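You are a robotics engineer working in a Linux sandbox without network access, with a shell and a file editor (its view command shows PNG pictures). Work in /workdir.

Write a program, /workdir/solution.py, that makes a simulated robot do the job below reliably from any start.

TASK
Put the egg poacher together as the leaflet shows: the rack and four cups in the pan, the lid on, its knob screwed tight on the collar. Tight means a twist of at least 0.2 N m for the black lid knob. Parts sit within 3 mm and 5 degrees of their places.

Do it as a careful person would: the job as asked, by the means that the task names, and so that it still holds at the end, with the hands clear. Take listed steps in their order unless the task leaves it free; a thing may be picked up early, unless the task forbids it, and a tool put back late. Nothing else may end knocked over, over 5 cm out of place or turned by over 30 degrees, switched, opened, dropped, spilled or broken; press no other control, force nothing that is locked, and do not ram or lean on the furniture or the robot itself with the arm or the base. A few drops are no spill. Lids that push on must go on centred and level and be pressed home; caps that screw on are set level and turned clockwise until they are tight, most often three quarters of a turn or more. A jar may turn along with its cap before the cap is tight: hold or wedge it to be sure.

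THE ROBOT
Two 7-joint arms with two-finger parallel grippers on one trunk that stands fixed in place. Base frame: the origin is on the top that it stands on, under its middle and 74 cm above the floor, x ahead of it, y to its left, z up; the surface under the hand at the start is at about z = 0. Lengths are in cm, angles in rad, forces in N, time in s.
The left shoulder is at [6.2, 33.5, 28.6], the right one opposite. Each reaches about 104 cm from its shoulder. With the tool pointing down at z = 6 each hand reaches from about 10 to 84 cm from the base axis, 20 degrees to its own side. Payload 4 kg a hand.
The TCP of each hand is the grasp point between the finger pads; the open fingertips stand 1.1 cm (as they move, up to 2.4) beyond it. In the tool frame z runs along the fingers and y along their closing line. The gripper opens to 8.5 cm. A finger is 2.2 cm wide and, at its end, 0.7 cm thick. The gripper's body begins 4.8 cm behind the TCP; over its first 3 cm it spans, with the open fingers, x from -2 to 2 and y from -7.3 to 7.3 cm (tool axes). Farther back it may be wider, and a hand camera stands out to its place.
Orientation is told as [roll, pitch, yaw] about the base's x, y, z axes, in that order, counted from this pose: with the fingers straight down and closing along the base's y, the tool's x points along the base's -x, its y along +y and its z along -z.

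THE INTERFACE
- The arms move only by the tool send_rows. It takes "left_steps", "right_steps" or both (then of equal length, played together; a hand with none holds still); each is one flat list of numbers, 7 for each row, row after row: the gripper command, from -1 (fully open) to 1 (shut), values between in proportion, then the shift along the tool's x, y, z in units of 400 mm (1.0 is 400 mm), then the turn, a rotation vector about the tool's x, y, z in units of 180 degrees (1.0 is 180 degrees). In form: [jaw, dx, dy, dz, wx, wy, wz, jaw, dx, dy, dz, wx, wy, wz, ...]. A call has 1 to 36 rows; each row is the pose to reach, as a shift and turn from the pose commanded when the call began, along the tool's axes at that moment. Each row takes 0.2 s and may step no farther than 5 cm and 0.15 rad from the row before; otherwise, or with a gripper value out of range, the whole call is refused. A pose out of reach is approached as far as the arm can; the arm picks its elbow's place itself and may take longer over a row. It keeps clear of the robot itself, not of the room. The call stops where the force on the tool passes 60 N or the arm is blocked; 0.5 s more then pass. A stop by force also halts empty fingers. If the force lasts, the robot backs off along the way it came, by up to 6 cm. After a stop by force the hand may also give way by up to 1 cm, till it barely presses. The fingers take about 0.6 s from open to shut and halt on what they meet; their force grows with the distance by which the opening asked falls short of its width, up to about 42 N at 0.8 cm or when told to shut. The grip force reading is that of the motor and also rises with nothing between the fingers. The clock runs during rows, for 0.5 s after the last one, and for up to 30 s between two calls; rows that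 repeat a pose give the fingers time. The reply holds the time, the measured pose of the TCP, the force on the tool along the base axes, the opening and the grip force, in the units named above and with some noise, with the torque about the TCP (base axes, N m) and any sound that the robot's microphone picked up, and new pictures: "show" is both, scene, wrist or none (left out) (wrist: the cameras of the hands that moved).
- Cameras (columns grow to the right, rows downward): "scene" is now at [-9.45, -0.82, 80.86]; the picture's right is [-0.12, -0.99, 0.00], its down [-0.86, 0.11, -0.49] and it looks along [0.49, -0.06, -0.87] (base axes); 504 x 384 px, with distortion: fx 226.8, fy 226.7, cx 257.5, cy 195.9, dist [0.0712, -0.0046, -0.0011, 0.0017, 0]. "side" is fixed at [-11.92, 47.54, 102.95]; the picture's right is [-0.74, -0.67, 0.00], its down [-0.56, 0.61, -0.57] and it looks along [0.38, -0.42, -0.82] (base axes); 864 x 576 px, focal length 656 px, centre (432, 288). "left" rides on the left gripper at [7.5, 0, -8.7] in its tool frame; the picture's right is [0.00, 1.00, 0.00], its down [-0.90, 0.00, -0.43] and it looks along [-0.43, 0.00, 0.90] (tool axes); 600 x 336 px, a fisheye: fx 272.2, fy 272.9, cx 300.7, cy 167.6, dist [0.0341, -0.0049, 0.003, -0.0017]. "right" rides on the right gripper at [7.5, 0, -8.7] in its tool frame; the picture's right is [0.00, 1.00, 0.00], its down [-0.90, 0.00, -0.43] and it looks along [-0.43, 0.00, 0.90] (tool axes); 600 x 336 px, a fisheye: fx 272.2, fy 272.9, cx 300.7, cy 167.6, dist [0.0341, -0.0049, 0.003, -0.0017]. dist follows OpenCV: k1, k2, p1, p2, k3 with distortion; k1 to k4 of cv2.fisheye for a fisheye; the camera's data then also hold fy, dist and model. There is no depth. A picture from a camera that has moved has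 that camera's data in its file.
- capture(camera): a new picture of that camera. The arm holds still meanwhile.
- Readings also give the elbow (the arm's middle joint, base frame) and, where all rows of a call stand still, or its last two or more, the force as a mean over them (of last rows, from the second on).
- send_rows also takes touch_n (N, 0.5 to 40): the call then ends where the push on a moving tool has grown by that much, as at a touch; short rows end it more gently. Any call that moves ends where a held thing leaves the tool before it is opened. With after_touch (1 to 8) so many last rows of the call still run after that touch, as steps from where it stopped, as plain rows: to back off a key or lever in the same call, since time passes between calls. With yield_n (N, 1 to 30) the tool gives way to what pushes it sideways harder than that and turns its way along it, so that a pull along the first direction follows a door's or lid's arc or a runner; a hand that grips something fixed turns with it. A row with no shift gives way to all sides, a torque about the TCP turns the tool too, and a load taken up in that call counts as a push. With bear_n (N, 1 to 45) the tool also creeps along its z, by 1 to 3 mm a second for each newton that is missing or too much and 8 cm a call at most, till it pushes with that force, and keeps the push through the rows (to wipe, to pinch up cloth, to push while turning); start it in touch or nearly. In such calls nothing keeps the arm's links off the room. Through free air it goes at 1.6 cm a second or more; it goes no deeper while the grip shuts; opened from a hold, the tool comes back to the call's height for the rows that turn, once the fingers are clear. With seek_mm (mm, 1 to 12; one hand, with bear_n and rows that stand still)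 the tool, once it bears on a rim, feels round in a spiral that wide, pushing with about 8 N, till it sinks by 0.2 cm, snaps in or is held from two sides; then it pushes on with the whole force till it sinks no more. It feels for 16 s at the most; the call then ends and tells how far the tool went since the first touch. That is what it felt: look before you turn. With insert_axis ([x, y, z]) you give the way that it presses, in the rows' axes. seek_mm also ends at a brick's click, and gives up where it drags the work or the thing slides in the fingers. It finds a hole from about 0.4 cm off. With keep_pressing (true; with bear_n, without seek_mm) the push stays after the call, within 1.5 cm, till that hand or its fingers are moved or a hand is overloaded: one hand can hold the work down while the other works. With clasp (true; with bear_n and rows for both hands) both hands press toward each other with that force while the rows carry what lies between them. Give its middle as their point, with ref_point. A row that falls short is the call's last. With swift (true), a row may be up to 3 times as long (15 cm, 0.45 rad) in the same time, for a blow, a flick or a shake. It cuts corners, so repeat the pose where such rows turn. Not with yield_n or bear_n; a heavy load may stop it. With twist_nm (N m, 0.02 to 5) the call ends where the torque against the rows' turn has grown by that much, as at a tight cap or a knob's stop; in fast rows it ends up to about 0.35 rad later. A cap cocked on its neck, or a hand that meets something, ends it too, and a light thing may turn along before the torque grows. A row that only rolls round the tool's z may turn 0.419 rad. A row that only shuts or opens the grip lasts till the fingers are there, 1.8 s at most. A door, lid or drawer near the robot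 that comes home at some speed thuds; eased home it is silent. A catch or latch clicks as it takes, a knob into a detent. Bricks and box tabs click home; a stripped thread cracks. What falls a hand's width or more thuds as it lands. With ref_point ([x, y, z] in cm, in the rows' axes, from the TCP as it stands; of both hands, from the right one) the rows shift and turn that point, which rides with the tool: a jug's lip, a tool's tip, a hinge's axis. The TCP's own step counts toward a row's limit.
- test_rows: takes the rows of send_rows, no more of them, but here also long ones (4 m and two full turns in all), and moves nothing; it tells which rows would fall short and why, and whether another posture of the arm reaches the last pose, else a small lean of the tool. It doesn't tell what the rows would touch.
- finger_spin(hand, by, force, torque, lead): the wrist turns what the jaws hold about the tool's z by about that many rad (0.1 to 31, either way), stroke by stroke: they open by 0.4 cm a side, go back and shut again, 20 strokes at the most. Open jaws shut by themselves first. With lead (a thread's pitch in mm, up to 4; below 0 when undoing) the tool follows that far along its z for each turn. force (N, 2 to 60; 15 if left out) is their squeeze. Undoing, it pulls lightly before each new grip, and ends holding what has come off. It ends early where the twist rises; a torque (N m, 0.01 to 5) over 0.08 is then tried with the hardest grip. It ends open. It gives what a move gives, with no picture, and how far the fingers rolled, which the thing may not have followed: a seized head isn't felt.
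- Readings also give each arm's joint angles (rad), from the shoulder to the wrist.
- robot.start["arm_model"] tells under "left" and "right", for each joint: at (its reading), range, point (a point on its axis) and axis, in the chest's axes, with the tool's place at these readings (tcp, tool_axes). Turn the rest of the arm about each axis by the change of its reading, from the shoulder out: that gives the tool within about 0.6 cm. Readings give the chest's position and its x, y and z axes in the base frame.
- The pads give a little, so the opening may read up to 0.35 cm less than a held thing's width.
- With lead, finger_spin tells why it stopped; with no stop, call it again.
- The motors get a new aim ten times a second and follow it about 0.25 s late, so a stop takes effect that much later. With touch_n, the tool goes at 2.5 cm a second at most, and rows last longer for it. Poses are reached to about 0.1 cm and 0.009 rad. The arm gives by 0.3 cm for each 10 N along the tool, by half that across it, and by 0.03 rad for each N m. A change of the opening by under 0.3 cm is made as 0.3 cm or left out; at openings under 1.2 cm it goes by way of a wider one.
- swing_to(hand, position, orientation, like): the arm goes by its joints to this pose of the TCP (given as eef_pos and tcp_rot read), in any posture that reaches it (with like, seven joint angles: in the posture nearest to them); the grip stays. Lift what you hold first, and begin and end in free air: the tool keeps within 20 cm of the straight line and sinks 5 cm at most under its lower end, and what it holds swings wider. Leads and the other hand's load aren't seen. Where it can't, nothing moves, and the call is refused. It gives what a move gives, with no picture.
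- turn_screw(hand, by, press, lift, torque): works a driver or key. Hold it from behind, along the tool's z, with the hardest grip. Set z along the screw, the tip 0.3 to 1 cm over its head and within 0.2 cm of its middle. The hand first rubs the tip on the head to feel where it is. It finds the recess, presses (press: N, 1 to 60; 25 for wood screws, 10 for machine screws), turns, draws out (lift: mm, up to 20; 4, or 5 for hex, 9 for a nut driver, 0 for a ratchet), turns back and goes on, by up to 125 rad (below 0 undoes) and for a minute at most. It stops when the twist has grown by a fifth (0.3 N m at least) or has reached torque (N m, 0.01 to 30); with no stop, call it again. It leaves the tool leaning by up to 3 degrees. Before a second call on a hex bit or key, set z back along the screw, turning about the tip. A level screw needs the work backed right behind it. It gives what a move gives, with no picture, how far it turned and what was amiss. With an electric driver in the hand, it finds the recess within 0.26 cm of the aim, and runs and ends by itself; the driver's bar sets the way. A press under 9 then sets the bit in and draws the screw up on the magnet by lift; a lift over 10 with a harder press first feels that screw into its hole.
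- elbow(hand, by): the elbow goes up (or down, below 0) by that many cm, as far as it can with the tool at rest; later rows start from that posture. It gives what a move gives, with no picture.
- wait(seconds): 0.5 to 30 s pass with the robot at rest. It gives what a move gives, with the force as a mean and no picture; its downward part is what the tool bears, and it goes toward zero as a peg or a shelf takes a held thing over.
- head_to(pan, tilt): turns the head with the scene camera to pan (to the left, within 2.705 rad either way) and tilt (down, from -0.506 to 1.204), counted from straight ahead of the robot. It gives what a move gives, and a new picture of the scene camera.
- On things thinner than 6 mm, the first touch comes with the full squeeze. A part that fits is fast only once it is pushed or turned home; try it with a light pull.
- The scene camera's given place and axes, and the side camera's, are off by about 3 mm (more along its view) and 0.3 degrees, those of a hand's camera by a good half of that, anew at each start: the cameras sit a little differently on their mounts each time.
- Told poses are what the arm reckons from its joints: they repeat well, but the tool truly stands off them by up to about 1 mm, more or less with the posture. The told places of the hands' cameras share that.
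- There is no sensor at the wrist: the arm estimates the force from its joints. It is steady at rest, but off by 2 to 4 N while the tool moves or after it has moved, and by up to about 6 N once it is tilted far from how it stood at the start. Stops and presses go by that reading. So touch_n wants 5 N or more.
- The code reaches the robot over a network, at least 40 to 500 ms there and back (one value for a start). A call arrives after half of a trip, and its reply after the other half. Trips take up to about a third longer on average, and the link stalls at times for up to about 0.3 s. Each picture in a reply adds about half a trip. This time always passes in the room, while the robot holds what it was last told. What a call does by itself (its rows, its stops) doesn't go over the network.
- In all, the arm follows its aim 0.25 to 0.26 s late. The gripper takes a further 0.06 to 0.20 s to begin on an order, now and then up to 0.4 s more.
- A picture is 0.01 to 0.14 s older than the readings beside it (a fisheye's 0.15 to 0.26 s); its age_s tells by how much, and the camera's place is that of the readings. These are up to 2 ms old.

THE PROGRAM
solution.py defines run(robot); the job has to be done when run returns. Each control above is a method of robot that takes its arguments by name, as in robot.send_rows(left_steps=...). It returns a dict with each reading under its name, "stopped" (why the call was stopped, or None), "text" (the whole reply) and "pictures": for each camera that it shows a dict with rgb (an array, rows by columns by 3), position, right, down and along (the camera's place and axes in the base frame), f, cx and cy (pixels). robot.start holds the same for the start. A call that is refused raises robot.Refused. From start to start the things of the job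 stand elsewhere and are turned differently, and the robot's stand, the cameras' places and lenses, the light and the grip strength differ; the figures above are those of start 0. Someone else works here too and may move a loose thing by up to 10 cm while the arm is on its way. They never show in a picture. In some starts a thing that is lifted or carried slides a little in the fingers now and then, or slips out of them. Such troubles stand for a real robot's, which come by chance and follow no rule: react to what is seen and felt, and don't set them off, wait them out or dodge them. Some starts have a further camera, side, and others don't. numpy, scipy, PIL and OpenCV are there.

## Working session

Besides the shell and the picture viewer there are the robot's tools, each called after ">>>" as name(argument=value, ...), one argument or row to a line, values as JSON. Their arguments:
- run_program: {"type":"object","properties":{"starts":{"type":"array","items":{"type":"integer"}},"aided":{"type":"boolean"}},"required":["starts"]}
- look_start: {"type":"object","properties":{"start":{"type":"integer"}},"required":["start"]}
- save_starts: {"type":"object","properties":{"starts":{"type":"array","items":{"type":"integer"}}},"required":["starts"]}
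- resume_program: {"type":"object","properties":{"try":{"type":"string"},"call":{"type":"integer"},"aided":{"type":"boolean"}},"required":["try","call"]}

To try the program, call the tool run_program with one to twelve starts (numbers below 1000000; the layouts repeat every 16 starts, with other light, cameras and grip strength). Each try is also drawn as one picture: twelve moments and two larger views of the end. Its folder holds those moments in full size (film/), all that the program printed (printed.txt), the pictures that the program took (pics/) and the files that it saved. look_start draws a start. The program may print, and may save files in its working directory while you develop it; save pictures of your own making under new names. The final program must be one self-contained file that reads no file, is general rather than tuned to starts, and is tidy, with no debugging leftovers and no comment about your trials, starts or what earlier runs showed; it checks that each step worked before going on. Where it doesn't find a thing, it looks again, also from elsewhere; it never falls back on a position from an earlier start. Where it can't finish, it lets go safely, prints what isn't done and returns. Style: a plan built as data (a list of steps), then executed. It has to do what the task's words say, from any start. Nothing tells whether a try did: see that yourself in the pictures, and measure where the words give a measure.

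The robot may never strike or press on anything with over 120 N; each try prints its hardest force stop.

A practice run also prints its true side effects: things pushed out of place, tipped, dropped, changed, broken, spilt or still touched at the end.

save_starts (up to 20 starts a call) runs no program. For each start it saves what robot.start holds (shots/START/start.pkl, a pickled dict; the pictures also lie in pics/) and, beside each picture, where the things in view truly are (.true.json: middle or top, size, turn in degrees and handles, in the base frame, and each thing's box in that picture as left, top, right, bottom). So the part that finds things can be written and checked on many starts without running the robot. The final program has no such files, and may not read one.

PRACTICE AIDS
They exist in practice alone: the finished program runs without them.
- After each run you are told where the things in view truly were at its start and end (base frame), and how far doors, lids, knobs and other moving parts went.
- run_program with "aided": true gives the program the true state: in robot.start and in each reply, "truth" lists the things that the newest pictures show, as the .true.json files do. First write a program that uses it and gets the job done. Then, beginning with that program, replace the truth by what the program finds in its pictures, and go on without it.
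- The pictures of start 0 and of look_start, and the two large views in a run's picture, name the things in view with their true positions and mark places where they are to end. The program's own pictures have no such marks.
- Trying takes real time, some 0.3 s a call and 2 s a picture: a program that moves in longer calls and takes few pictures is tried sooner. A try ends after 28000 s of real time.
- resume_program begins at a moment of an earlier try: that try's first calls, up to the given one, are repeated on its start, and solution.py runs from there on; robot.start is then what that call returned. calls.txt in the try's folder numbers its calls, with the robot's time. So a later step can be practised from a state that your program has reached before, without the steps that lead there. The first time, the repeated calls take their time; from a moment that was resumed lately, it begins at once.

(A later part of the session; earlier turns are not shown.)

```bash
cd /workdir; ls; cmp solution.py dev/final_027.py && echo same; ls runs/027_start186; cat runs/027_start186/printed.txt; ls runs/027_start186/pics | wc -l
```

```text
build.sh
dev
m0.png
m1.png
pics
runs
shots
solution.py
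src
src_015
src_018
src_019
src_020
src_021
src_022
src_023
src_024
start0
same
calls.txt
film
film.png
pics
printed.txt
solution.py
set the rack into the pan: the rack is not where it was
set cup 1 into the rack: the cup has been moved
put the lid on: the lid came to rest +0.8 cm off its seat's height
put the lid on: the lid came to rest +0.7 cm off its seat's height
put the lid on: the lid came to rest +0.7 cm off its seat's height
put the lid on: the lid came to rest +0.6 cm off its seat's height
put the lid on: the lid came to rest +0.7 cm off its seat's height
put the lid on: the lid came to rest +0.7 cm off its seat's height
put the lid on: the lid came to rest +0.8 cm off its seat's height
put the lid on: the lid came to rest +0.7 cm off its seat's height
put the lid on: the lid came to rest +0.7 cm off its seat's height
The egg poacher is put together.
164
```

```bash
cd /workdir; wc -l src/*.py; cat src/i_job.py
```

```text
  118 src/a_head.py
  123 src/b_arm.py
  149 src/c_room.py
  241 src/d_view.py
  199 src/e_parts.py
  313 src/f_find.py
  130 src/g_hand.py
  177 src/h_crew.py
  358 src/i_job.py
   42 src/z_plan.py
 1850 total


# ---------------------------------------------------------------- the job

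TOUCH = 6.0
SEATED = 0.48
STROKE = 3.4
THREAD_TURNS = 4.5
STOP_TWIST = 0.45
TIGHT = 0.2
HOLD_DOWN = 15.0


class Job(Crew):
    """The handling of the parts, and the steps that the plan is made of."""

    # ------------------------------------------------------------ taking and setting down

    def onto_seats(self, load):
        """The free seats for a load and their costs. Those that only one arm reaches are filled first."""
        kind, base = load.part.kind, self.layout.base_for(load.part.kind)
        targets = base.pose @ self.layout.free_seats(kind)
        costs = -0.08 * np.max([apart(targets.at, hand.arm.shoulder) for hand in self.hands], axis=0)
        if base.kind.name == "pan":
            costs += 5 * dot((targets @ load.grasp).axes[..., 0], heading(base.pose.yaw)) ** 2
        return targets, costs

    def onto_mat(self, load):
        """Poses on bare places of the mat and their costs. A toppled part is turned as far upright as may be."""
        part, axes = load.part, spin(around(12))
        spots = self.layout.free_spots(part, [hand.arm.shoulder for hand in self.hands])
        if not len(spots):
            raise Setback(f"there is no room to set the {part.kind.name} down")
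        spots = spots[[0, *np.flatnonzero(apart(spots, spots[0]) > 12)[:1]]]
        if part.pose.tilt > 0.7:
            yaw, lean = np.array(list(product(around(12), (-1.0, -0.87, -0.7, -0.4, 0.4, 0.7, 0.9, 1.02, 1.13)))).T
            axes = np.vstack([axes, tool_axes(yaw, lean) @ load.grasp.axes.T])
        place, way = np.indices((len(spots), len(axes))).reshape(2, -1)
        targets = self.layout.resting(part, spots[place], axes[way])
        return targets, 2 * place + 8 * targets.tilt

    def set_down_ways(self, hand, load, targets, costs):
        """Ways to bring a load to one of these poses."""
        seated = [load.part, *(self.layout.assembled() if targets.at[0, 2] > 1 else ())]
        rise = self.layout.clear_height(targets.at[0]) - targets.at[0, 2]
        return self.ways(hand, self.space(hand, load.balls(), seated), targets @ load.grasp, rise, costs)

    def pick_ways(self, hand, part, grip, attempt):
        """Ways to take a part with this grip. A stray part is taken where the fingers have the most room.

        Under a handle, that is from outside and as nearly level as may be.
        """
        grasps = part.grasps(grip)
        if not grasps:
            return []
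        grasps, balls = Pose.stack(grasps), hand_balls(grip.opening)
        goals = part.pose @ grasps
        crowding = np.maximum(PART_GAP - clearance(moved(balls, goals), self.layout.posts([part])), 0)
        costs = 3.5 * np.hypot(np.pi - goals.tilt, np.pi - grasps.tilt) + 6 * max(attempt, 1) * crowding
        if self.layout.tucked(part):
            costs = 20 * goals.axes[..., 2] @ unit((part.middle - self.layout.landmark().pose.at) * [1, 1, 0])
        costs += self.switch_cost(hand) + np.random.default_rng(attempt).uniform(0, min(attempt / 2, 2), len(costs))
        space = self.space(hand, balls, self.layout.parts if part.state == STRAY else [part])
        space.hand_gap = LEAST_ROOM_GAP if attempt else ROOM_GAP
        ways = self.ways(hand, space, goals, self.layout.clear_height(part.pose.at) - part.pose.at[2], costs)
        return [replace(way, load=Load(part, grip, grasps[way.index])) for way in ways]

    def choose(self, part, grips, attempt, onto):
        """Ways to take a part so that it can then be brought to one of the targets that `onto` gives."""
        for hand, grip in product(self.hands, grips):
            onward = {}
            for way in self.pick_ways(hand, part, grip, attempt):
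                if way.index not in onward:
                    if sum(map(bool, onward.values())) >= 8 or len(onward) >= 30:
                        break
                    onward[way.index] = self.set_down_ways(hand, way.load, *onto(way.load))
                if onward[way.index]:
                    way.cost += min(last.cost + 0.35 * (np.abs(last.posture - way.posture).max()
                                                        - np.abs(last.posture - hand.posture).max())
                                    for last in onward[way.index])
                    yield way

    @staticmethod
    def approach(hand, goal, kind):
        if hand.line(goal, stride=0.5, touch_n=TOUCH + 2) and np.linalg.norm(hand.pose.at - goal.at) > 0.35:
            raise Setback(f"the fingers met something on their way to the {kind.name}")

    def take(self, ways):
        """Picks a part up, with a last look from just above it."""
        way = self.go(ways)
        hand, part, grip, goal = way.hand, way.load.part, way.load.grip, way.load.part.pose @ way.load.grasp
        hand.jaws(grip.opening)
        back, tucked = -goal.axes[:, 2], self.layout.tucked(part)
        above = part.posts()[:, 2].max() - bottom(moved(hand.balls(), goal)) + (6.0 if tucked else 2.5)
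        self.approach(hand, goal.shifted(above * back), part.kind)
        if part.state == LOOSE and self.layout.track(part, self.view(hand.side)) > 1.2:
            raise Setback(f"the {part.kind.name} has been moved")
        goal, part.state = part.pose @ way.load.grasp, STRAY
        hand.line(goal.shifted((above - 1) * back))
        self.approach(hand, goal, part.kind)
        hand.jaws(grip.squeeze)
        if not hand.holds(grip):
            raise Setback(f"the fingers did not close on the {part.kind.name}")
        hand.load, part.state = Load(part, grip, part.pose.inverse() @ hand.pose), HELD
        hand.line(hand.pose.shifted(5 * back if tucked else 2 * unit(back + UP)), stride=0.7)
        return hand

    def gauge(self, hand):
        """Measures how the load sits in the fingers, and gives the view that this was read from."""
        view, part = self.view(hand.side), hand.load.part
        guesses = (part.pose.shifted(slide * hand.pose.axes[:, 0]) for slide in (0.0, -0.8, 0.8, -1.6, 1.6))
        fits = (fit_free(view, part.kind.looks, guess, hand.pose.axes, through_load=True) for guess in guesses)
        found = next(fits)
        if found.support < 0.7:
            found = best_of([found, *fits])
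        if found.support > 0.5:
            part.pose, hand.load.grasp = found.pose, found.pose.inverse() @ hand.pose
        return view

    def lower(self, hand, target):
        """Lowers the load onto its target till it touches, and tells how far above the target it rests."""
        goal = target @ hand.load.grasp
        hand.line(Pose(np.array([*goal.at[:2], hand.pose.at[2]]), goal.axes))
        self.rig.rest()
        hand.line(goal.shifted(-0.7 * UP), stride=0.25, touch_n=TOUCH)
        return hand.pose.at[2] - goal.at[2]

    def let_go(self, hand):
        load, hand.load = hand.load, None
        load.part.state = STRAY
        hand.jaws(load.grip.release)
        hand.line(hand.pose.shifted(2.5 * UP), stride=0.8)
        self.rise(hand)

    def set_aside(self, hand, upright=True):
        """Sets the load down on a bare place of the mat. Unless it is surely upright, it counts as stray."""
        part = hand.load.part
        targets, costs = self.onto_mat(hand.load)
        target = targets[self.go(self.set_down_ways(hand, hand.load, targets, costs)).index]
        hand.line((target @ hand.load.grasp).shifted(2.5 * UP), stride=0.5, touch_n=TOUCH + 4)
        short = self.lower(hand, target)
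        self.let_go(hand)
        if upright and target.tilt < 0.1 and abs(short) < SEATED:
            part.pose, part.state = part.pose.level(0.0), LOOSE

    def find(self, kind, attempt):
        """A part of this kind, freshly seen. Stray ones come first, then those that lie in the open."""
        if kind in self.layout.lacking():
            self.search()
        for part in self.layout.known(kind, STRAY):
            self.hunt(part, attempt)
            return part
        loose = sorted(self.layout.known(kind, LOOSE), key=lambda part: -self.layout.from_feet(part.pose.at))
        if not loose:
            raise Setback(f"no {kind.name} is in sight")
        part = loose[attempt // 3 % len(loose)]
        self.inspect(part, attempt)
        return part

    def review(self, attempt, looks=1):
        """Looks whether the pan has slid, and whether the cups in it sit right as long as they are uncovered."""
        views = [self.inspect(self.layout.landmark(), attempt + look) for look in range(looks)]
        if not self.layout.known(KINDS["lid"], PLACED):
            for cup in self.layout.known(KINDS["cup"], PLACED):
                self.layout.confirm(cup, cup.pose, views)

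    def fetch(self, kind, attempt):
        """Takes a part of this kind, first standing it in the open if no hand can take it as its seat needs."""
        for again in range(5):
            part = self.find(kind, attempt + again)
            upright = part.state == LOOSE
            ways = list(self.choose(part, [kind.grip], attempt, self.onto_seats)) if upright else []
            if ways:
                hand = self.take(ways)
                self.gauge(hand)
                return hand
            on_poacher = apart(part.pose.at, self.layout.landmark().pose.at) < KINDS["pan"].radius + kind.radius + 1
            self.set_aside(self.take(self.choose(part, kind.rough_grips, attempt, self.onto_mat)), upright)
            if on_poacher:
                self.review(attempt, looks=3)
        raise Setback(f"no hand can bring the {kind.name} to its seat")

    def seat(self, hand):
        """Sets the load into its place, after a look at it and at what it goes onto."""
        part = hand.load.part
        base, seats = self.layout.base_for(part.kind), self.layout.free_seats(part.kind)
        seat = seats[self.go(self.set_down_ways(hand, hand.load, *self.onto_seats(hand.load))).index]
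        above = max(member.posts()[:, 2].max() for member in self.layout.assembled()) + 0.9
        hand.line((base.pose @ seat).level(above) @ hand.load.grasp)
        if self.layout.track(self.layout.landmark(), self.gauge(hand)) > 1.5:
            raise Setback("the pan has been moved")
        short = self.lower(hand, base.pose @ seat)
        if short > SEATED and part.kind.onto == "lid":
            hand.rows(2, bear_n=8, seek_mm=4, insert_axis=(hand.pose.axes.T @ -UP).tolist())
            short = self.lower(hand, part.pose.level((base.pose @ seat).at[2]))
        if abs(short) > SEATED:
            raise Setback(f"the {part.kind.name} came to rest {short:+.1f} cm off its seat's height")
        self.let_go(hand)
        self.layout.confirm(part, base.pose @ seat, [self.view(hand.side)])

    # ------------------------------------------------------------ screwing

    def sweep(self, hand, posture):
        """The postures that a stroke about this one goes through."""
        q, tool, postures = np.array([posture, posture]), hand.arm.forward(posture[None])[0][0], [posture]
        for angle in np.linspace(0, STROKE / 2, 5)[1:]:
            q = hand.arm.follow(q, Pose(tool.at, spin(np.array([angle, -angle])) @ tool.axes))[0]
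            postures += list(q)
        return np.array(postures)

    def steadying_poses(self):
        """Poses in which slanting fingers rest on the glass near the lid's rim, and the cost of each."""
        side, slant = np.array(list(product(around(24), (0.0, -0.4, 0.4, -0.8, 0.8)))).T
        axes = tool_axes(side + slant + np.pi, np.full(len(side), -np.pi / 4))
        corner = self.layout.landmark().pose.at + 8.5 * heading(side) + 3.5 * UP
        return Pose(corner - PAD_HALF * axes[..., 0] - tip_reach(1.5) * axes[..., 2], axes), 1.5 * np.abs(slant)

    def share_out(self, at):
        """Chooses how one hand turns the knob from this place, and the ways for the other to steady the lid."""
        options, rise = [], HEADROOM + 2
        rests, costs = self.steadying_poses()
        goals = Pose(np.tile(at, (24, 1)), tool_axes(around(24)))
        for hand in self.hands:
            space = self.space(hand, hand_balls(KNOB_GRIP.opening), self.layout.assembled())
            ways = [way for way in self.ways(hand, space, goals, rise, np.zeros(24)) if abs(way.posture[6]) < 0.6]
            for way in ways[:6]:
                swept = self.sweep(hand, hand.arm.follow(way.posture[None], goals[way.index])[0][0])
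                if hand.arm.within(swept).all() and space.slack(swept).min() > 0:
                    helper, busy = self.other(hand), np.vstack([swept, way.posture])
                    beside = self.space(helper, hand_balls(1.5), self.layout.assembled(), busy)
                    helps = self.ways(helper, beside, rests, rise, costs)
                    if helps:
                        options.append((way.cost + helps[0].cost, way, helps))
        if not options:
            raise Setback("the arms cannot turn the knob and hold the lid")
        return min(options, key=lambda option: option[0])[1:]

    def steady(self, helps):
        """Rests one hand on the lid; gives that hand and its upward force reading in free air."""
        way = self.go(helps)
        hand, rest = way.hand, self.steadying_poses()[0][way.index]
        hand.jaws(1.5)
        hand.line(rest.shifted(1.5 * UP))
        self.rig.rest()
        free = hand.reading("wrist_force")[2]
        if not hand.line(rest.shifted(-UP), stride=0.25, touch_n=TOUCH) or abs(hand.pose.at[2] - rest.at[2]) > 0.8:
            raise Setback("the helping hand did not come to rest on the lid")
        return hand, free

    def press(self, hand, free):
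        """Holds lid and pan down. Any stop of a move takes this push away, so it is renewed as needed."""
        for _ in range(5):
            short = HOLD_DOWN - (hand.reading("wrist_force")[2] - free)
            if short < 3:
                return
            hand.rows(3, hand.pose.axes.T @ (-min(short / 18, 0.6) * UP))
        raise Setback("the helping hand gets no hold on the lid")

    def idle_twist(self, hand):
        self.rig.rest()
        return hand.twist

    def turn_knob(self, hand, helper, free):
        """Turns stroke by stroke. The knob is tight when it stops a second stroke too and bears a firm twist.

        A weak grip slips without a stop, so past the thread's length the twist is measured after every stroke.
        """
        middle, idle, stops = hand.pose, [], 0
        for stroke in range(14):
            overdue = stroke * STROKE > 2 * np.pi * THREAD_TURNS
            self.press(helper, free)
            hand.roll(-STROKE / 2 - middle.turn_to(hand.pose) @ middle.axes[:, 2], 0.4)
            hand.jaws(0.0)
            if not hand.holds(KNOB_GRIP):
                raise Setback("the fingers did not close on the knob")
            idle.append(self.idle_twist(hand))
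            stops = stops + 1 if hand.roll(STROKE / 2 if overdue else STROKE, 0.15, twist_nm=STOP_TWIST) else 0
            borne = []
            if stops > 1 or overdue:
                self.press(helper, free)
                for _ in range(4):
                    hand.roll(0.04, 0.03)
                    borne.append(hand.twist)
            hand.jaws(KNOB_GRIP.release)
            idle.append(self.idle_twist(hand))
            if borne and np.mean(borne[1:]) - np.mean(idle) > TIGHT:
                return
            if stops > 4:
                break
        raise Setback("the knob did not get tight")

    # ------------------------------------------------------------ the steps

    def survey(self, attempt):
        """Makes out the room, the pan and the parts."""
        if attempt:
            self.rig.call("head_to", pan=0.3 * np.sin(2.4 * attempt), tilt=1.0)
        self.layout = Layout(find_room([self.view(camera) for camera in self.rig.cameras]), self.robot_balls())
        self.search()
        if KINDS["pan"] in self.layout.lacking():
            raise Setback("the pan is not in sight")
        self.inspect(self.layout.landmark(), attempt)

    def add(self, attempt, name, count=1):
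        """Brings parts of this kind into their places till so many sit there."""
        kind = KINDS[name]
        while len(self.layout.known(kind, PLACED)) < count:
            hand = next((hand for hand in self.hands if hand.load), None)
            if hand and (hand.load.grip is not kind.grip or attempt % 3 == 0):
                self.set_aside(hand)
                self.inspect(self.layout.landmark(), attempt)
            else:
                self.seat(hand or self.fetch(kind, attempt))

    def check_cups(self, attempt):
        self.add(attempt, "cup", KINDS["cup"].count)
        self.review(attempt)

    def cover(self, attempt):
        """Puts the lid on, after setting right any cup that it has knocked in a fall."""
        self.add(attempt, "cup", KINDS["cup"].count)
        self.add(attempt, "lid")

    def tighten(self, attempt):
        lid = self.layout.landmark()
        if attempt:
            self.inspect(lid, attempt)
        hold = (KINDS["knob"].seats[0].at[2] + 0.3 + tip_reach(KNOB_GRIP.width)) * UP
        way, helps = self.share_out(lid.pose.at + hold)
        helper, free = self.steady(helps)
        self.press(helper, free)
        hand = self.go([way], alone=False).hand
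        hand.jaws(KNOB_GRIP.opening)
        if self.layout.track(lid, self.view(hand.side)) > 1.5:
            raise Setback("the pan has been moved")
        goal = Pose(lid.pose.at + hold, tool_axes(around(24)[way.index]))
        hand.line(goal.shifted(2.5 * UP))
        self.approach(hand, goal, KINDS["knob"])
        self.turn_knob(hand, helper, free)
        self.rise(hand)
        self.rise(helper)

    def withdraw(self, attempt):
        """Sets down whatever is still held and parks the arms."""
        for hand in self.hands:
            if hand.load:
                self.set_aside(hand)
        if self.layout:
            self.park_both()

    def recover(self):
        """Frees the hands from whatever they touch, keeping hold of a load."""
        for hand in self.hands:
            if not hand.load and hand.reading("grasp_force") > 3:
                hand.jaws(hand.width + 1.2)
        for hand in self.hands if self.layout else ():
            self.rise(hand)
```

```bash
cd /workdir; cat src/a_head.py src/d_view.py src/e_parts.py
```

```text
"""Puts the egg poacher together: rack, four cups, lid, collar and knob, in the leaflet's order.

Lengths are in cm, angles in rad, forces in N; places are in the robot's base frame.
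"""
from contextlib import suppress
from dataclasses import dataclass, field, replace
from itertools import product

import cv2
import numpy as np
from scipy import ndimage
from scipy.spatial.distance import cdist
from scipy.spatial.transform import Rotation

UP = np.array([0.0, 0.0, 1.0])
TOOL_DOWN = np.diag([-1.0, 1.0, -1.0])
SIDES = ("left", "right")


class Setback(Exception):
    """Something did not go as meant; the step may look again and try anew."""


class Refusal(Setback):
    """The robot declined a call, and nothing has moved."""


# ---------------------------------------------------------------- geometry

def unit(v):
    return v / np.maximum(np.linalg.norm(v, axis=-1, keepdims=True), 1e-9)


def dot(a, b):
    return (a * b).sum(-1)


def wrap(angle, period=2 * np.pi):
    return (angle + period / 2) % period - period / 2


def around(count):
    return np.arange(count) * 2 * np.pi / count


def heading(angle):
    """The level unit vectors at these angles."""
    return np.stack([np.cos(angle), np.sin(angle), np.zeros_like(angle)], -1)


def turn(vector):
    return Rotation.from_rotvec(vector).as_matrix()


def spin(angle):
    return turn(np.multiply.outer(angle, UP))


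def tool_axes(yaw, lean=0.0):
    """The tool pointing down, leaning about its closing line, then turned about the upright."""
    return spin(yaw) @ turn(np.multiply.outer(lean, [0.0, 1.0, 0.0])) @ TOOL_DOWN


def apart(a, b):
    """The level distance between places."""
    return np.linalg.norm(np.asarray(a)[..., :2] - np.asarray(b)[..., :2], axis=-1)


def cast(eye, points, height):
    """Where the lines of sight to these points cross a level plane."""
    rays = points - eye
    return eye + rays * (height - eye[2]) / rays[..., 2:]


@dataclass(eq=False)
class Pose:
    """A place with axes, or a batch of them."""
    at: np.ndarray
    axes: np.ndarray = field(default_factory=lambda: np.eye(3))

    @staticmethod
    def stack(poses):
        return Pose(np.array([p.at for p in poses], float), np.array([p.axes for p in poses]))

    def __getitem__(self, index):
        return Pose(self.at[index], self.axes[index])

    def __matmul__(self, other):
        return Pose(self.at + dot(self.axes, other.at[..., None, :]), self.axes @ other.axes)

    def inverse(self):
        axes = self.axes.swapaxes(-1, -2)
        return Pose(-dot(axes, self.at[..., None, :]), axes)

    def place(self, points):
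        return np.asarray(points) @ self.axes.swapaxes(-1, -2) + self.at[..., None, :]

    def own(self, point):
        """A point, told in these axes."""
        return self.inverse().place([point])[..., 0, :]

    def shifted(self, by):
        return Pose(self.at + by, self.axes)

    def level(self, height):
        return Pose(np.array([*self.at[:2], height]), spin(self.yaw))

    def turn_to(self, other):
        """The rotation vector, in base axes, that takes these axes to the other's."""
        return Rotation.from_matrix(other.axes @ self.axes.swapaxes(-1, -2)).as_rotvec()

    @property
    def yaw(self):
        return np.arctan2(self.axes[..., 1, 0], self.axes[..., 0, 0])

    @property
    def tilt(self):
        return np.arccos(np.clip(self.axes[..., 2, 2], -1, 1))
# ---------------------------------------------------------------- pictures

STEEL, DARK, ORANGE, EITHER = range(4)
PALE, BLACK, WARM = range(3)


def blocked(eye, points, balls):
    """Which points are hidden from the eye behind any of these balls."""
    rays, centres = points - eye, balls[:, :3] - eye
    length = np.linalg.norm(rays, axis=-1, keepdims=True)
    along = rays / length @ centres.T
    return ((along > 0) & (along < length) & (dot(centres, centres) - along ** 2 < balls[:, 3] ** 2)).any(-1)


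class View:
    """One picture, told in channels that count from the mat's colour, and what may hide things in it."""

    def __init__(self, picture, balls, mount=None):
        self.camera = picture
        told = Pose(np.array(picture["position"]), np.array([picture[way] for way in ("right", "down", "along")]).T)
        self.eye = told @ mount if mount else told
        self.balls = balls[np.linalg.norm(balls[:, :3] - self.eye.at, axis=1) > balls[:, 3]]
        self.held = None
        rgb = cv2.GaussianBlur(np.asarray(picture["rgb"], np.float32), (0, 0), 0.7)
        red, green, blue = np.moveaxis(rgb / self.mat_colour(rgb), -1, 0)
        self.size = red.shape
        grey, warmth = (red + green + blue) / 3, (red - blue) / (red + blue + 0.1)
        self.channels = np.dstack([4 * (red - blue), -1.5 * grey, red + green - 2 * blue])
        self.shades = np.dstack([warmth, grey])

    @staticmethod
    def mat_colour(rgb):
        colours = cv2.GaussianBlur(rgb, (0, 0), 2)[::4, ::4].reshape(-1, 3)
        colours = colours[colours[:, 2] > 0.5 * np.median(colours[:, 2]) + 10]
        blueness = colours[:, 2] / (colours[:, 0] + 10)
        return np.median(colours[blueness >= np.percentile(blueness, 92)], axis=0)

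    def project(self, points):
        x, y, z = np.moveaxis((points - self.eye.at) @ self.eye.axes, -1, 0)
        camera = self.camera
        if camera.get("model") == "fisheye":
            radius = np.maximum(np.hypot(x, y), 1e-9)
            angle = np.arctan2(radius, z)
            scale = angle * np.polyval([*camera["dist"][::-1], 1], angle ** 2) / radius
            x, y = x * scale, y * scale
        else:
            x, y = x / np.maximum(z, 1e-2), y / np.maximum(z, 1e-2)
            k1, k2, p1, p2, k3 = camera.get("dist", np.zeros(5))
            r2 = np.minimum(x * x + y * y, 4.0)
            scale = 1 + r2 * (k1 + r2 * (k2 + r2 * k3))
            x, y = (x * scale + 2 * p1 * x * y + p2 * (r2 + 2 * x * x),
                    y * scale + 2 * p2 * x * y + p1 * (r2 + 2 * y * y))
        return np.stack([camera["f"] * x + camera["cx"], camera.get("fy", camera["f"]) * y + camera["cy"]], -1) - 0.5

    def shows(self, points, through_load=False):
        """Which points lie in the picture with neither the robot nor its load in front."""
        pixels, rays = self.project(points), points - self.eye.at
        seen = ((pixels > 3) & (pixels < np.array(self.size[::-1]) - 4)).all(-1)
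        seen &= unit(rays) @ self.eye.axes[:, 2] > np.cos(1.03)
        seen[seen] = ~blocked(self.eye.at, points[seen], self.balls)
        if self.held and not through_load:
            for height, inner, outer in self.held.kind.looks.screens:
                middle, axis = self.held.pose.place([height * UP])[0], self.held.pose.axes[:, 2]
                share = (middle - self.eye.at) @ axis / np.minimum(rays @ axis, -1e-6)
                off = np.linalg.norm(self.eye.at + share[..., None] * rays - middle, axis=-1)
                seen &= (share > 1) | (off < inner) | (off > outer)
        return seen

    def sample(self, image, pixels):
        return cv2.remap(image, pixels.astype(np.float32), None, cv2.INTER_CUBIC, borderMode=cv2.BORDER_REPLICATE)

    def colours(self, points):
        return self.sample(self.channels, self.project(points))

    def distance_from(self, contours):
        """How many pixels each pixel lies from the nearest of these polygons."""
        drawn = cv2.polylines(np.ones(self.size, np.uint8), [line for line in contours if line is not None], True, 0)
        return np.minimum(cv2.distanceTransform(drawn, cv2.DIST_L2, 3), 1e3)

    def chart(self, cells):
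        """The tones of a level grid of points, each from 0 on the bare mat to 1, and which points are seen."""
        seen = self.shows(cells)
        warmth, grey = np.moveaxis(self.sample(self.shades, self.project(cells)), -1, 0)
        pale = np.clip((warmth - 0.015) / 0.11, 0, 1)
        bare = seen * (1.01 - pale) + 1e-6
        light = ndimage.gaussian_filter(grey * bare, 8) / ndimage.gaussian_filter(bare, 8) + 1e-3
        return np.clip([pale, (0.9 - grey / light) / 0.45, (warmth - 0.22) / 0.25], 0, 1), seen


# ---------------------------------------------------------------- fitting outlines to edges

FAINT = 0.05


@dataclass(frozen=True)
class Rim:
    """The outline of a turned shape, by the (radius, height) of its corners; of a hole, with `way` -1.

    It counts only while the eye's elevation, told as its sine, lies within `seen_from`.
    """
    channel: int
    corners: tuple
    count: int
    centre: tuple = (0.0, 0.0, 0.0)
    way: float = 1.0
    seen_from: tuple = (-1.0, 1.0)

    def edge(self, eye):
        """Points, the ways along the outline and out of the channel's stuff, and which points the eye sees on it."""
        radii, heights = np.repeat(self.corners, self.count, axis=0).T
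        radial = np.tile(heading(around(self.count)), (len(self.corners), 1))
        points, along = radii[:, None] * radial + heights[:, None] * UP, np.cross(UP, radial)
        out = unit(np.cross(along, points - (eye - self.centre)[..., None, :]))
        out *= np.sign(dot(out, radial))[..., None]
        extent = np.max([radius * apart(out, [0, 0]) + height * out[..., 2] for radius, height in self.corners], axis=0)
        elevation, (low, high) = unit(eye)[..., 2:], self.seen_from
        outmost = (extent < dot(out, points) + 1e-3) & (elevation >= low) & (elevation <= high)
        return self.centre + points, along, self.way * out, outmost


@dataclass(frozen=True)
class Bar:
    """One side of a straight bar of this radius; `out` points roughly to that side."""
    channel: int
    ends: tuple
    out: tuple
    radius: float = 0.0
    count: int = 6

    def edge(self, eye):
        start, end = np.array(self.ends)
        points = np.linspace(start, end, self.count)
        along = np.tile(unit(end - start), (self.count, 1))
        out = unit(np.cross(along, points - eye))
        out *= np.sign(out @ self.out)[:, None]
        return points + self.radius * out, along, out, np.ones(self.count, bool)


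def with_either(falls):
    return np.dstack([falls, np.hypot(falls[..., STEEL], falls[..., DARK]) / 1.5])


@dataclass
class Trace:
    """An outline laid over a picture: its visible points, and how steeply each channel falls across it."""
    points: np.ndarray
    across: np.ndarray
    steps: np.ndarray
    fall: np.ndarray
    share: float

    @staticmethod
    def of(view, outline, pose, reach, through_load=False):
        edges = [piece.edge(pose.own(view.eye.at)) for piece in outline]
        points, along, out, outmost = (np.concatenate(part) for part in zip(*edges))
        channels = np.repeat([piece.channel for piece in outline], [len(edge[0]) for edge in edges])
        points = pose.place(points)
        seen = outmost & view.shows(points, through_load)
        if seen.sum() < 8:
            return None
        points, along, out, channels = points[seen], along[seen], out[seen], channels[seen]
        pixels = view.project(points)
        along, out = (view.project(points + 0.02 * way @ pose.axes.T) - pixels for way in (along, out))
        across = unit(along[:, ::-1] * [1, -1])
        across *= np.where(dot(across, out) < 0, -1, 1)[:, None]
        steps = np.arange(-reach - 2, reach + 2.1, 0.5)
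        lines = view.sample(view.channels, pixels[:, None] + steps[:, None] * across[:, None])
        falls = with_either(-2 * ndimage.gaussian_filter1d(lines, 1.4, axis=1, order=1, mode="nearest"))
        return Trace(points, across, steps[3:-3], falls[np.arange(len(points)), 3:-3, channels], seen[outmost].mean())

    def offsets(self, reach):
        """How far out, in pixels, the likeliest edge lies at each point, and whether there is one."""
        before, middle, after = self.fall[:, :-2], self.fall[:, 1:-1], self.fall[:, 2:]
        peaks = (middle > before) & (middle >= after) & (middle > FAINT)
        merit = peaks * np.sqrt(np.clip(middle, 0, 0.5)) * np.exp(-0.5 * (self.steps[1:-1] / reach) ** 2)
        best = np.arange(len(merit)), merit.argmax(1)
        between = (before[best] - after[best]) / np.minimum(before[best] - 2 * middle[best] + after[best], -1e-9)
        return self.steps[1:-1][best[1]] + 0.25 * np.clip(between, -1, 1), peaks[best]


@dataclass
class Fit:
    """A fitted pose and its level uncertainty, `doubt`.

    `shown` is the share of its outline in sight, `support` the share of that on edges, `closeness` how exactly so.
    """
    pose: Pose
    shown: float = 0.0
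    support: float = 0.0
    closeness: float = 0.0
    doubt: float = np.inf


def best_of(fits):
    return max(fits, key=lambda found: found.support)


def fit(view, outline, guess, leeway, axes=np.eye(3), reaches=(8, 5, 3, 2, 2), through_load=False):
    """Moves an outline onto the picture's edges. `leeway` tells how far it may shift and turn along `axes`."""
    leeway, change = np.array(leeway, float), np.zeros(6)

    def posed(change):
        return Pose(guess.at + axes @ (leeway * change)[:3], turn(axes @ (leeway * change)[3:]) @ guess.axes)

    for reach in reaches:
        pose = posed(change)
        trace = Trace.of(view, outline, pose, reach, through_load)
        if trace is None:
            return Fit(guess)
        offsets, found = trace.offsets(reach)
        own, pixels = pose.inverse().place(trace.points), view.project(trace.points)
        rates = np.stack([dot(view.project(posed(change + 0.01 * way).place(own)) - pixels, trace.across) / 0.01
                          for way in np.eye(6)], 1)
        step = np.zeros(6)
        for scale in (reach, reach / 2, reach / 3, reach / 4):
            weights = found / (1 + ((offsets - rates @ step) / scale) ** 2) ** 2
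            normal = rates.T * weights @ rates + np.eye(6)
            step = np.linalg.solve(normal, rates.T @ (weights * offsets) - change)
        change = change + step
    spread = axes @ (np.linalg.inv(normal) * np.outer(leeway, leeway))[:3, :3] @ axes.T
    close = found * np.maximum(1 - np.abs(offsets - rates @ step) / 1.5, 0)
    doubt = np.sqrt(np.linalg.eigvalsh(spread[:2, :2])[-1])
    return Fit(posed(change), trace.share, np.mean(close > 0), np.mean(close), doubt)


def camera_mount(view, opening):
    """How a hand's camera truly sits on its mount, judged by where it sees the open finger pads."""
    tip, half, pads = tip_reach(opening) - 0.02, 1.035, []
    for side in (-1, 1):
        inner, outer = side * (opening / 2 - 0.01), side * (opening / 2 + 0.71)
        pads += [Bar(DARK, ((-half, inner, tip - 0.5), (-half, inner, tip - 3.0)), (-1, -side, 0), count=12),
                 Bar(DARK, ((-0.7, inner, tip), (0.7, inner, tip)), (0, -side, 1), count=12),
                 Bar(DARK, ((1.1, inner + side * 0.15, tip - 0.28), (1.1, outer - side * 0.15, tip - 0.28)), UP),
                 Bar(DARK, ((half, outer, tip - 0.4), (half, outer, tip - 0.9)), (0, side, 0))]
    tool = view.eye @ CAMERA.inverse()
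    guesses = tool.place(0.2 * np.vstack([np.zeros(3), np.eye(3), -np.eye(3)]))
    found = best_of(fit(view, pads, Pose(at, tool.axes), [0.2, 0.2, 0.2, 0, 0, 0], reaches=(6, 4, 2, 2))
                    for at in guesses)
    return replace(found, pose=Pose((tool.at - found.pose.at) @ view.eye.axes))


# ---------------------------------------------------------------- the parts

@dataclass(frozen=True)
class Grip:
    """A way to pinch a part at `contact` above its foot, with the fingertips `depth` below that.

    It goes across the part's middle, or with an `offset` round a wall that stands on these `sides` of it.
    """
    width: float
    opening: float
    release: float
    contact: float
    depth: float
    leans: tuple
    offset: float = 0.0
    sides: tuple = tuple(around(24)[:12])
    slant: float = 0.0
    squeeze: float = 0.0

    def frames(self):
        """The places of contact in the part's frame, each with its y axis along the closing line."""
        side, flip = np.array(list(product(self.sides, (np.pi / 2, -np.pi / 2)))).T
        axes = spin(side) @ turn([0.0, self.slant, 0.0]) @ spin(flip)
        return Pose(self.offset * heading(side) + self.contact * UP, axes)

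    def tools(self, depth):
        """The tool's pose in such a frame for each lean, with the contact in the middle of the pads."""
        lean = np.array(self.leans)
        axes, slope = tool_axes(0 * lean, lean), np.maximum(np.abs(lean), 1e-3)
        side_edge = depth * np.tan(slope)
        end_edge = np.minimum(depth / np.tan(slope), 2 * PAD_HALF / np.cos(slope) - side_edge)
        way = np.where(lean < 0, 1.0, -1.0)[:, None]
        corner = -depth * UP - way * np.outer((end_edge - side_edge) / 2, [1, 0, 0])
        return Pose(corner - way * PAD_HALF * axes[..., 0] - tip_reach(self.width) * axes[..., 2], axes)


@dataclass(frozen=True)
class Looks:
    """How a part shows in pictures, told in its own frame.

    `bands` are rings at `height`: (inner radius, outer radius, tone, how much of that tone they hold).
    `marks` are where the picture changes on the way round; they tell its yaw, which repeats every `period`.
    `screens` are the flat rings by which it hides other things: (height, inner radius, outer radius).
    """
    outline: tuple
    height: float
    bands: tuple
    screens: tuple = ()
    marks: tuple = ()
    period: float = 0.0

    @property
    def turns(self):
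        """Whether the outline itself shows the yaw."""
        return 0 < self.period < 2 * np.pi


@dataclass(frozen=True)
class Kind:
    """A kind of part. Its bulk is told as upright cylinders: (x, top, radius), in its own frame.

    It is seated with `grip`. The `rough_grips` only serve to set it down where and how that grip can take it.
    """
    name: str
    count: int
    looks: Looks
    bulk: tuple
    grip: Grip = None
    rough_grips: tuple = ()
    onto: str = None
    seats: tuple = ()
    topples: bool = False

    @property
    def radius(self):
        return self.bulk[0][2]

    @property
    def top(self):
        return max(top for _, top, _ in self.bulk)

    def balls(self):
        size = min(self.radius / 2, 1.4)
        ring = (self.radius - size + 0.2) * heading(around(int(2 + 2.2 * self.radius))) + size * UP
        return np.c_[ring, np.full(len(ring), size)]

    def dip(self, tilt):
        """How far it reaches below the middle of its foot when it is tilted so."""
        corners = [(0, 0), *(corner for rim in self.looks.outline for corner in rim.corners)]
        return np.max([radius * np.sin(tilt) - height * np.cos(tilt) for radius, height in corners], axis=0)


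def turned_seats(height, count):
    return tuple(Pose(height * UP, spin(yaw)) for yaw in around(count))


SLIGHT = (0.0, -0.15, 0.15, -0.3, 0.3)
FAIR = (*SLIGHT, -0.45, 0.45, -0.6, 0.6)
STEEP = (*FAIR, -0.75, 0.75, -0.87, 0.9, 1.02)
HOLES = np.pi / 4 + around(4)
HOLE_CIRCLE = 5.3
TAB_CIRCLE = 3.15

RACK_GRIP = Grip(width=1.6, opening=3.8, release=3.0, contact=2.0, depth=1.0, leans=SLIGHT)
LID_GRIP = Grip(width=0.55, opening=2.8, release=2.2, contact=5.6, depth=0.9, leans=SLIGHT)
COLLAR_GRIP = Grip(width=4.0, opening=5.6, release=5.2, contact=0.4, depth=0.32, leans=SLIGHT)
KNOB_GRIP = Grip(width=3.55, opening=5.2, release=4.8, contact=2.05, depth=1.45, leans=SLIGHT)
LENGTH_GRIP = Grip(width=2.8, opening=4.4, release=4.0, contact=1.4, depth=1.1, leans=FAIR,
                   sides=(0.0,), slant=np.pi / 2)
TAB_GRIP = Grip(width=0.45, opening=2.2, release=1.3, contact=3.9, depth=0.75, leans=SLIGHT[:3],
                offset=TAB_CIRCLE, sides=(0.0,))
WALL_GRIP = Grip(width=0.75, opening=2.4, release=2.0, contact=2.75, depth=0.9, leans=SLIGHT,
                 offset=3.05, sides=tuple(around(8)[1:]), slant=0.5)
FLANGE_GRIP = Grip(width=6.65, opening=WIDEST, release=WIDEST, contact=2.75, depth=1.3, leans=STEEP, squeeze=6.0)
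CUP_GRIPS = (FLANGE_GRIP, WALL_GRIP, replace(TAB_GRIP, contact=4.2, depth=0.5, leans=SLIGHT))

HANDLES = (*(Bar(DARK, ((end * 13.1, -1.5, 4.1), (end * 13.1, 1.5, 4.1)), (side, 0, 0), 0.43, 8)
             for end, side in product((-1, 1), repeat=2)),
           *(Bar(DARK, ((end * 11.2, leg * 2.78, 3.7), (end * 12.2, leg * 2.78, 3.7)), (0, side, 0), 0.43, 4)
             for end, leg, side in product((-1, 1), repeat=3)))
PAN = Looks((Rim(STEEL, ((10.26, 5.56),), 90), *HANDLES),
            5.5, ((0, 3.5, PALE, 1), (3.5, 7, PALE, 1), (8, 9.8, PALE, 1), (11, 12.5, PALE, 0.05)),
            marks=tuple(product((-12.4, -11.9, -11.4, 11.4, 11.9, 12.4), (-3.2, -2.35, 2.35, 3.2), (3.7,))),
            period=np.pi)
RACK = Looks((Rim(STEEL, ((9.9, 0.2),), 90),
              *(Rim(EITHER, ((3.18, 0.2),), 24, HOLE_CIRCLE * heading(yaw)) for yaw in HOLES)),
             0.2, ((0, 2, PALE, 0.95), (3.5, 7, PALE, 0.3), (8.6, 9.6, PALE, 0.95), (10.5, 11.5, PALE, 0.05)),
             screens=((0.1, 0, 10.1),),
             marks=tuple(HOLE_CIRCLE * heading(yaw) + 3.18 * heading(yaw + side * angle) + 0.2 * UP
                         for yaw, side, angle in product(HOLES, (-1, 1), (1.2, 1.6, 2.0, 2.4))), period=np.pi / 2)
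LID = Looks((Rim(STEEL, ((10.45, 0.78),), 120), Rim(STEEL, ((9.56, 0.93),), 30, way=-1)),
            0.9, ((3, 8.5, PALE, 0.2), (9.5, 10.4, PALE, 0.8), (11.2, 12.2, PALE, 0)),
            screens=((0.6, 9.0, 10.8),))
CUP = Looks((Rim(ORANGE, ((3.48, 2.88), (3.48, 2.68), (2.14, 0)), 60),),
            2.8, ((0, 2, WARM, 1), (2, 3.3, WARM, 1), (4.5, 5.5, WARM, 0.05)),
            screens=((2.8, 0, 3.7), (1.2, 0, 2.9), (0, 0, 2.4)),
            marks=tuple(product((2.95, 3.15, 3.35), (-0.88, 0.88), np.linspace(2.88, 4.6, 4))), period=2 * np.pi)
COLLAR = Looks((Rim(EITHER, ((2.07, 0.58),), 48, seen_from=(0, 1)), Rim(DARK, ((0.29, 0.9),), 24, seen_from=(0.35, 1)),
                Rim(EITHER, ((2.07, 0),), 48, seen_from=(-1, 0)), Rim(DARK, ((0.29, 0),), 24, seen_from=(-1, -0.35)),
                Rim(EITHER, ((2.07, 0.58), (2.07, 0)), 48, seen_from=(-0.6, 0.6))),
               0.6, ((0.5, 1.7, PALE, 0.95), (0.5, 1.7, BLACK, 0), (2.7, 3.7, PALE, 0.05)),
               screens=((0.3, 0, 2.3),))
KNOB = Looks((Rim(DARK, ((1.68, 2.7), (1.7, 1.52), (1.12, 0)), 48),),
             2.3, ((0, 1.4, BLACK, 0.95), (2.8, 3.8, BLACK, 0.05), (2.8, 3.8, PALE, 0)),
             screens=((2.6, 0, 2.0), (1.3, 0, 2.0), (0, 0, 1.4)))

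KINDS = {kind.name: kind for kind in (
    Kind("pan", 1, PAN, ((0, 5.6, 10.4), (-10.8, 5.4, 3.9), (10.8, 5.4, 3.9))),
    Kind("rack", 1, RACK, ((0, 0.2, 9.9), (0, 2.8, 0.8)), RACK_GRIP, (replace(RACK_GRIP, leans=FAIR),),
         "pan", turned_seats(4.4, 4)),
    Kind("lid", 1, LID, ((0, 3.0, 10.4), (0, 4.4, 8.0), (0, 6.5, 0.3)), LID_GRIP, (replace(LID_GRIP, leans=FAIR),),
         "pan", turned_seats(4.9, 24)),
    Kind("cup", 4, CUP, ((0, 2.9, 3.5), (TAB_CIRCLE, 4.6, 0.9)), TAB_GRIP, CUP_GRIPS,
         "rack", tuple(Pose(HOLE_CIRCLE * heading(yaw) - 2.3 * UP, spin(yaw)) for yaw in HOLES), topples=True),
    Kind("collar", 1, COLLAR, ((0, 0.9, 2.05),), COLLAR_GRIP, (replace(COLLAR_GRIP, opening=5.2, leans=STEEP),),
         "lid", turned_seats(4.4, 24), topples=True),
    Kind("knob", 1, KNOB, ((0, 2.8, 1.75),), KNOB_GRIP, (replace(KNOB_GRIP, opening=4.5, leans=STEEP), LENGTH_GRIP),
         "lid", turned_seats(5.7, 24), topples=True),
)}
# Anything small on the mat, such as the collar on its edge, whose faces then mirror the mat.
SPECK = Kind("speck", 0, Looks((), 2.0, ((0, 1.4, BLACK, 0.6), (0, 1.4, PALE, 0.3), (2.8, 3.8, BLACK, 0),
                                         (2.8, 3.8, PALE, 0.05))), ((0, 4.1, 2.05),))

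# A loose part stands upright on the mat. Of a stray one it is only known where it was last.
LOOSE, STRAY, HELD, PLACED = "loose", "stray", "held", "placed"


@dataclass(eq=False)
class Part:
    kind: Kind
    pose: Pose
    state: str = LOOSE

    @property
    def middle(self):
        return self.pose.place([self.kind.looks.height * UP])[0]

    def contour(self, view):
        """The polygon that the part fills in a picture, or None if it is out of sight."""
        points = self.pose.place(self.kind.looks.outline[0].edge(self.pose.own(view.eye.at))[0])
        return cv2.convexHull(view.project(points).round().astype(np.int32)) if view.shows(points).any() else None

    def posts(self):
        tops = self.pose.place([[x, 0, top] for x, top, _ in self.kind.bulk])
        radii = np.array(self.kind.bulk)[:, 2]
        return np.c_[tops[:, :2], np.maximum(tops[:, 2], self.pose.at[2]) + radii * np.sin(self.pose.tilt), radii]

    def grasps(self, grip):
        """A list of the tool's poses in the part's frame. Grips across it come from above, however it lies."""
        frames = grip.frames()
        if grip.offset:
            return [tool for frame in frames for tool in frame @ grip.tools(grip.depth)]
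        upward, across = self.pose.axes[2], frames.axes[..., 1]
        ahead = unit(np.cross(across, upward))
        frames = Pose(frames.at, np.stack([ahead, across, np.cross(ahead, across)], -1))
        lower_finger = (grip.opening / 2 + PAD_THICKNESS) * np.abs(across @ upward)
        depths = np.minimum(grip.contact * upward[2] + self.kind.dip(self.pose.tilt) - lower_finger - 0.08, grip.depth)
        return [tool for frame, depth in zip(frames, depths) if depth > max(0.7 * depths.max(), 0.15)
                for tool in frame @ grip.tools(depth)]
```

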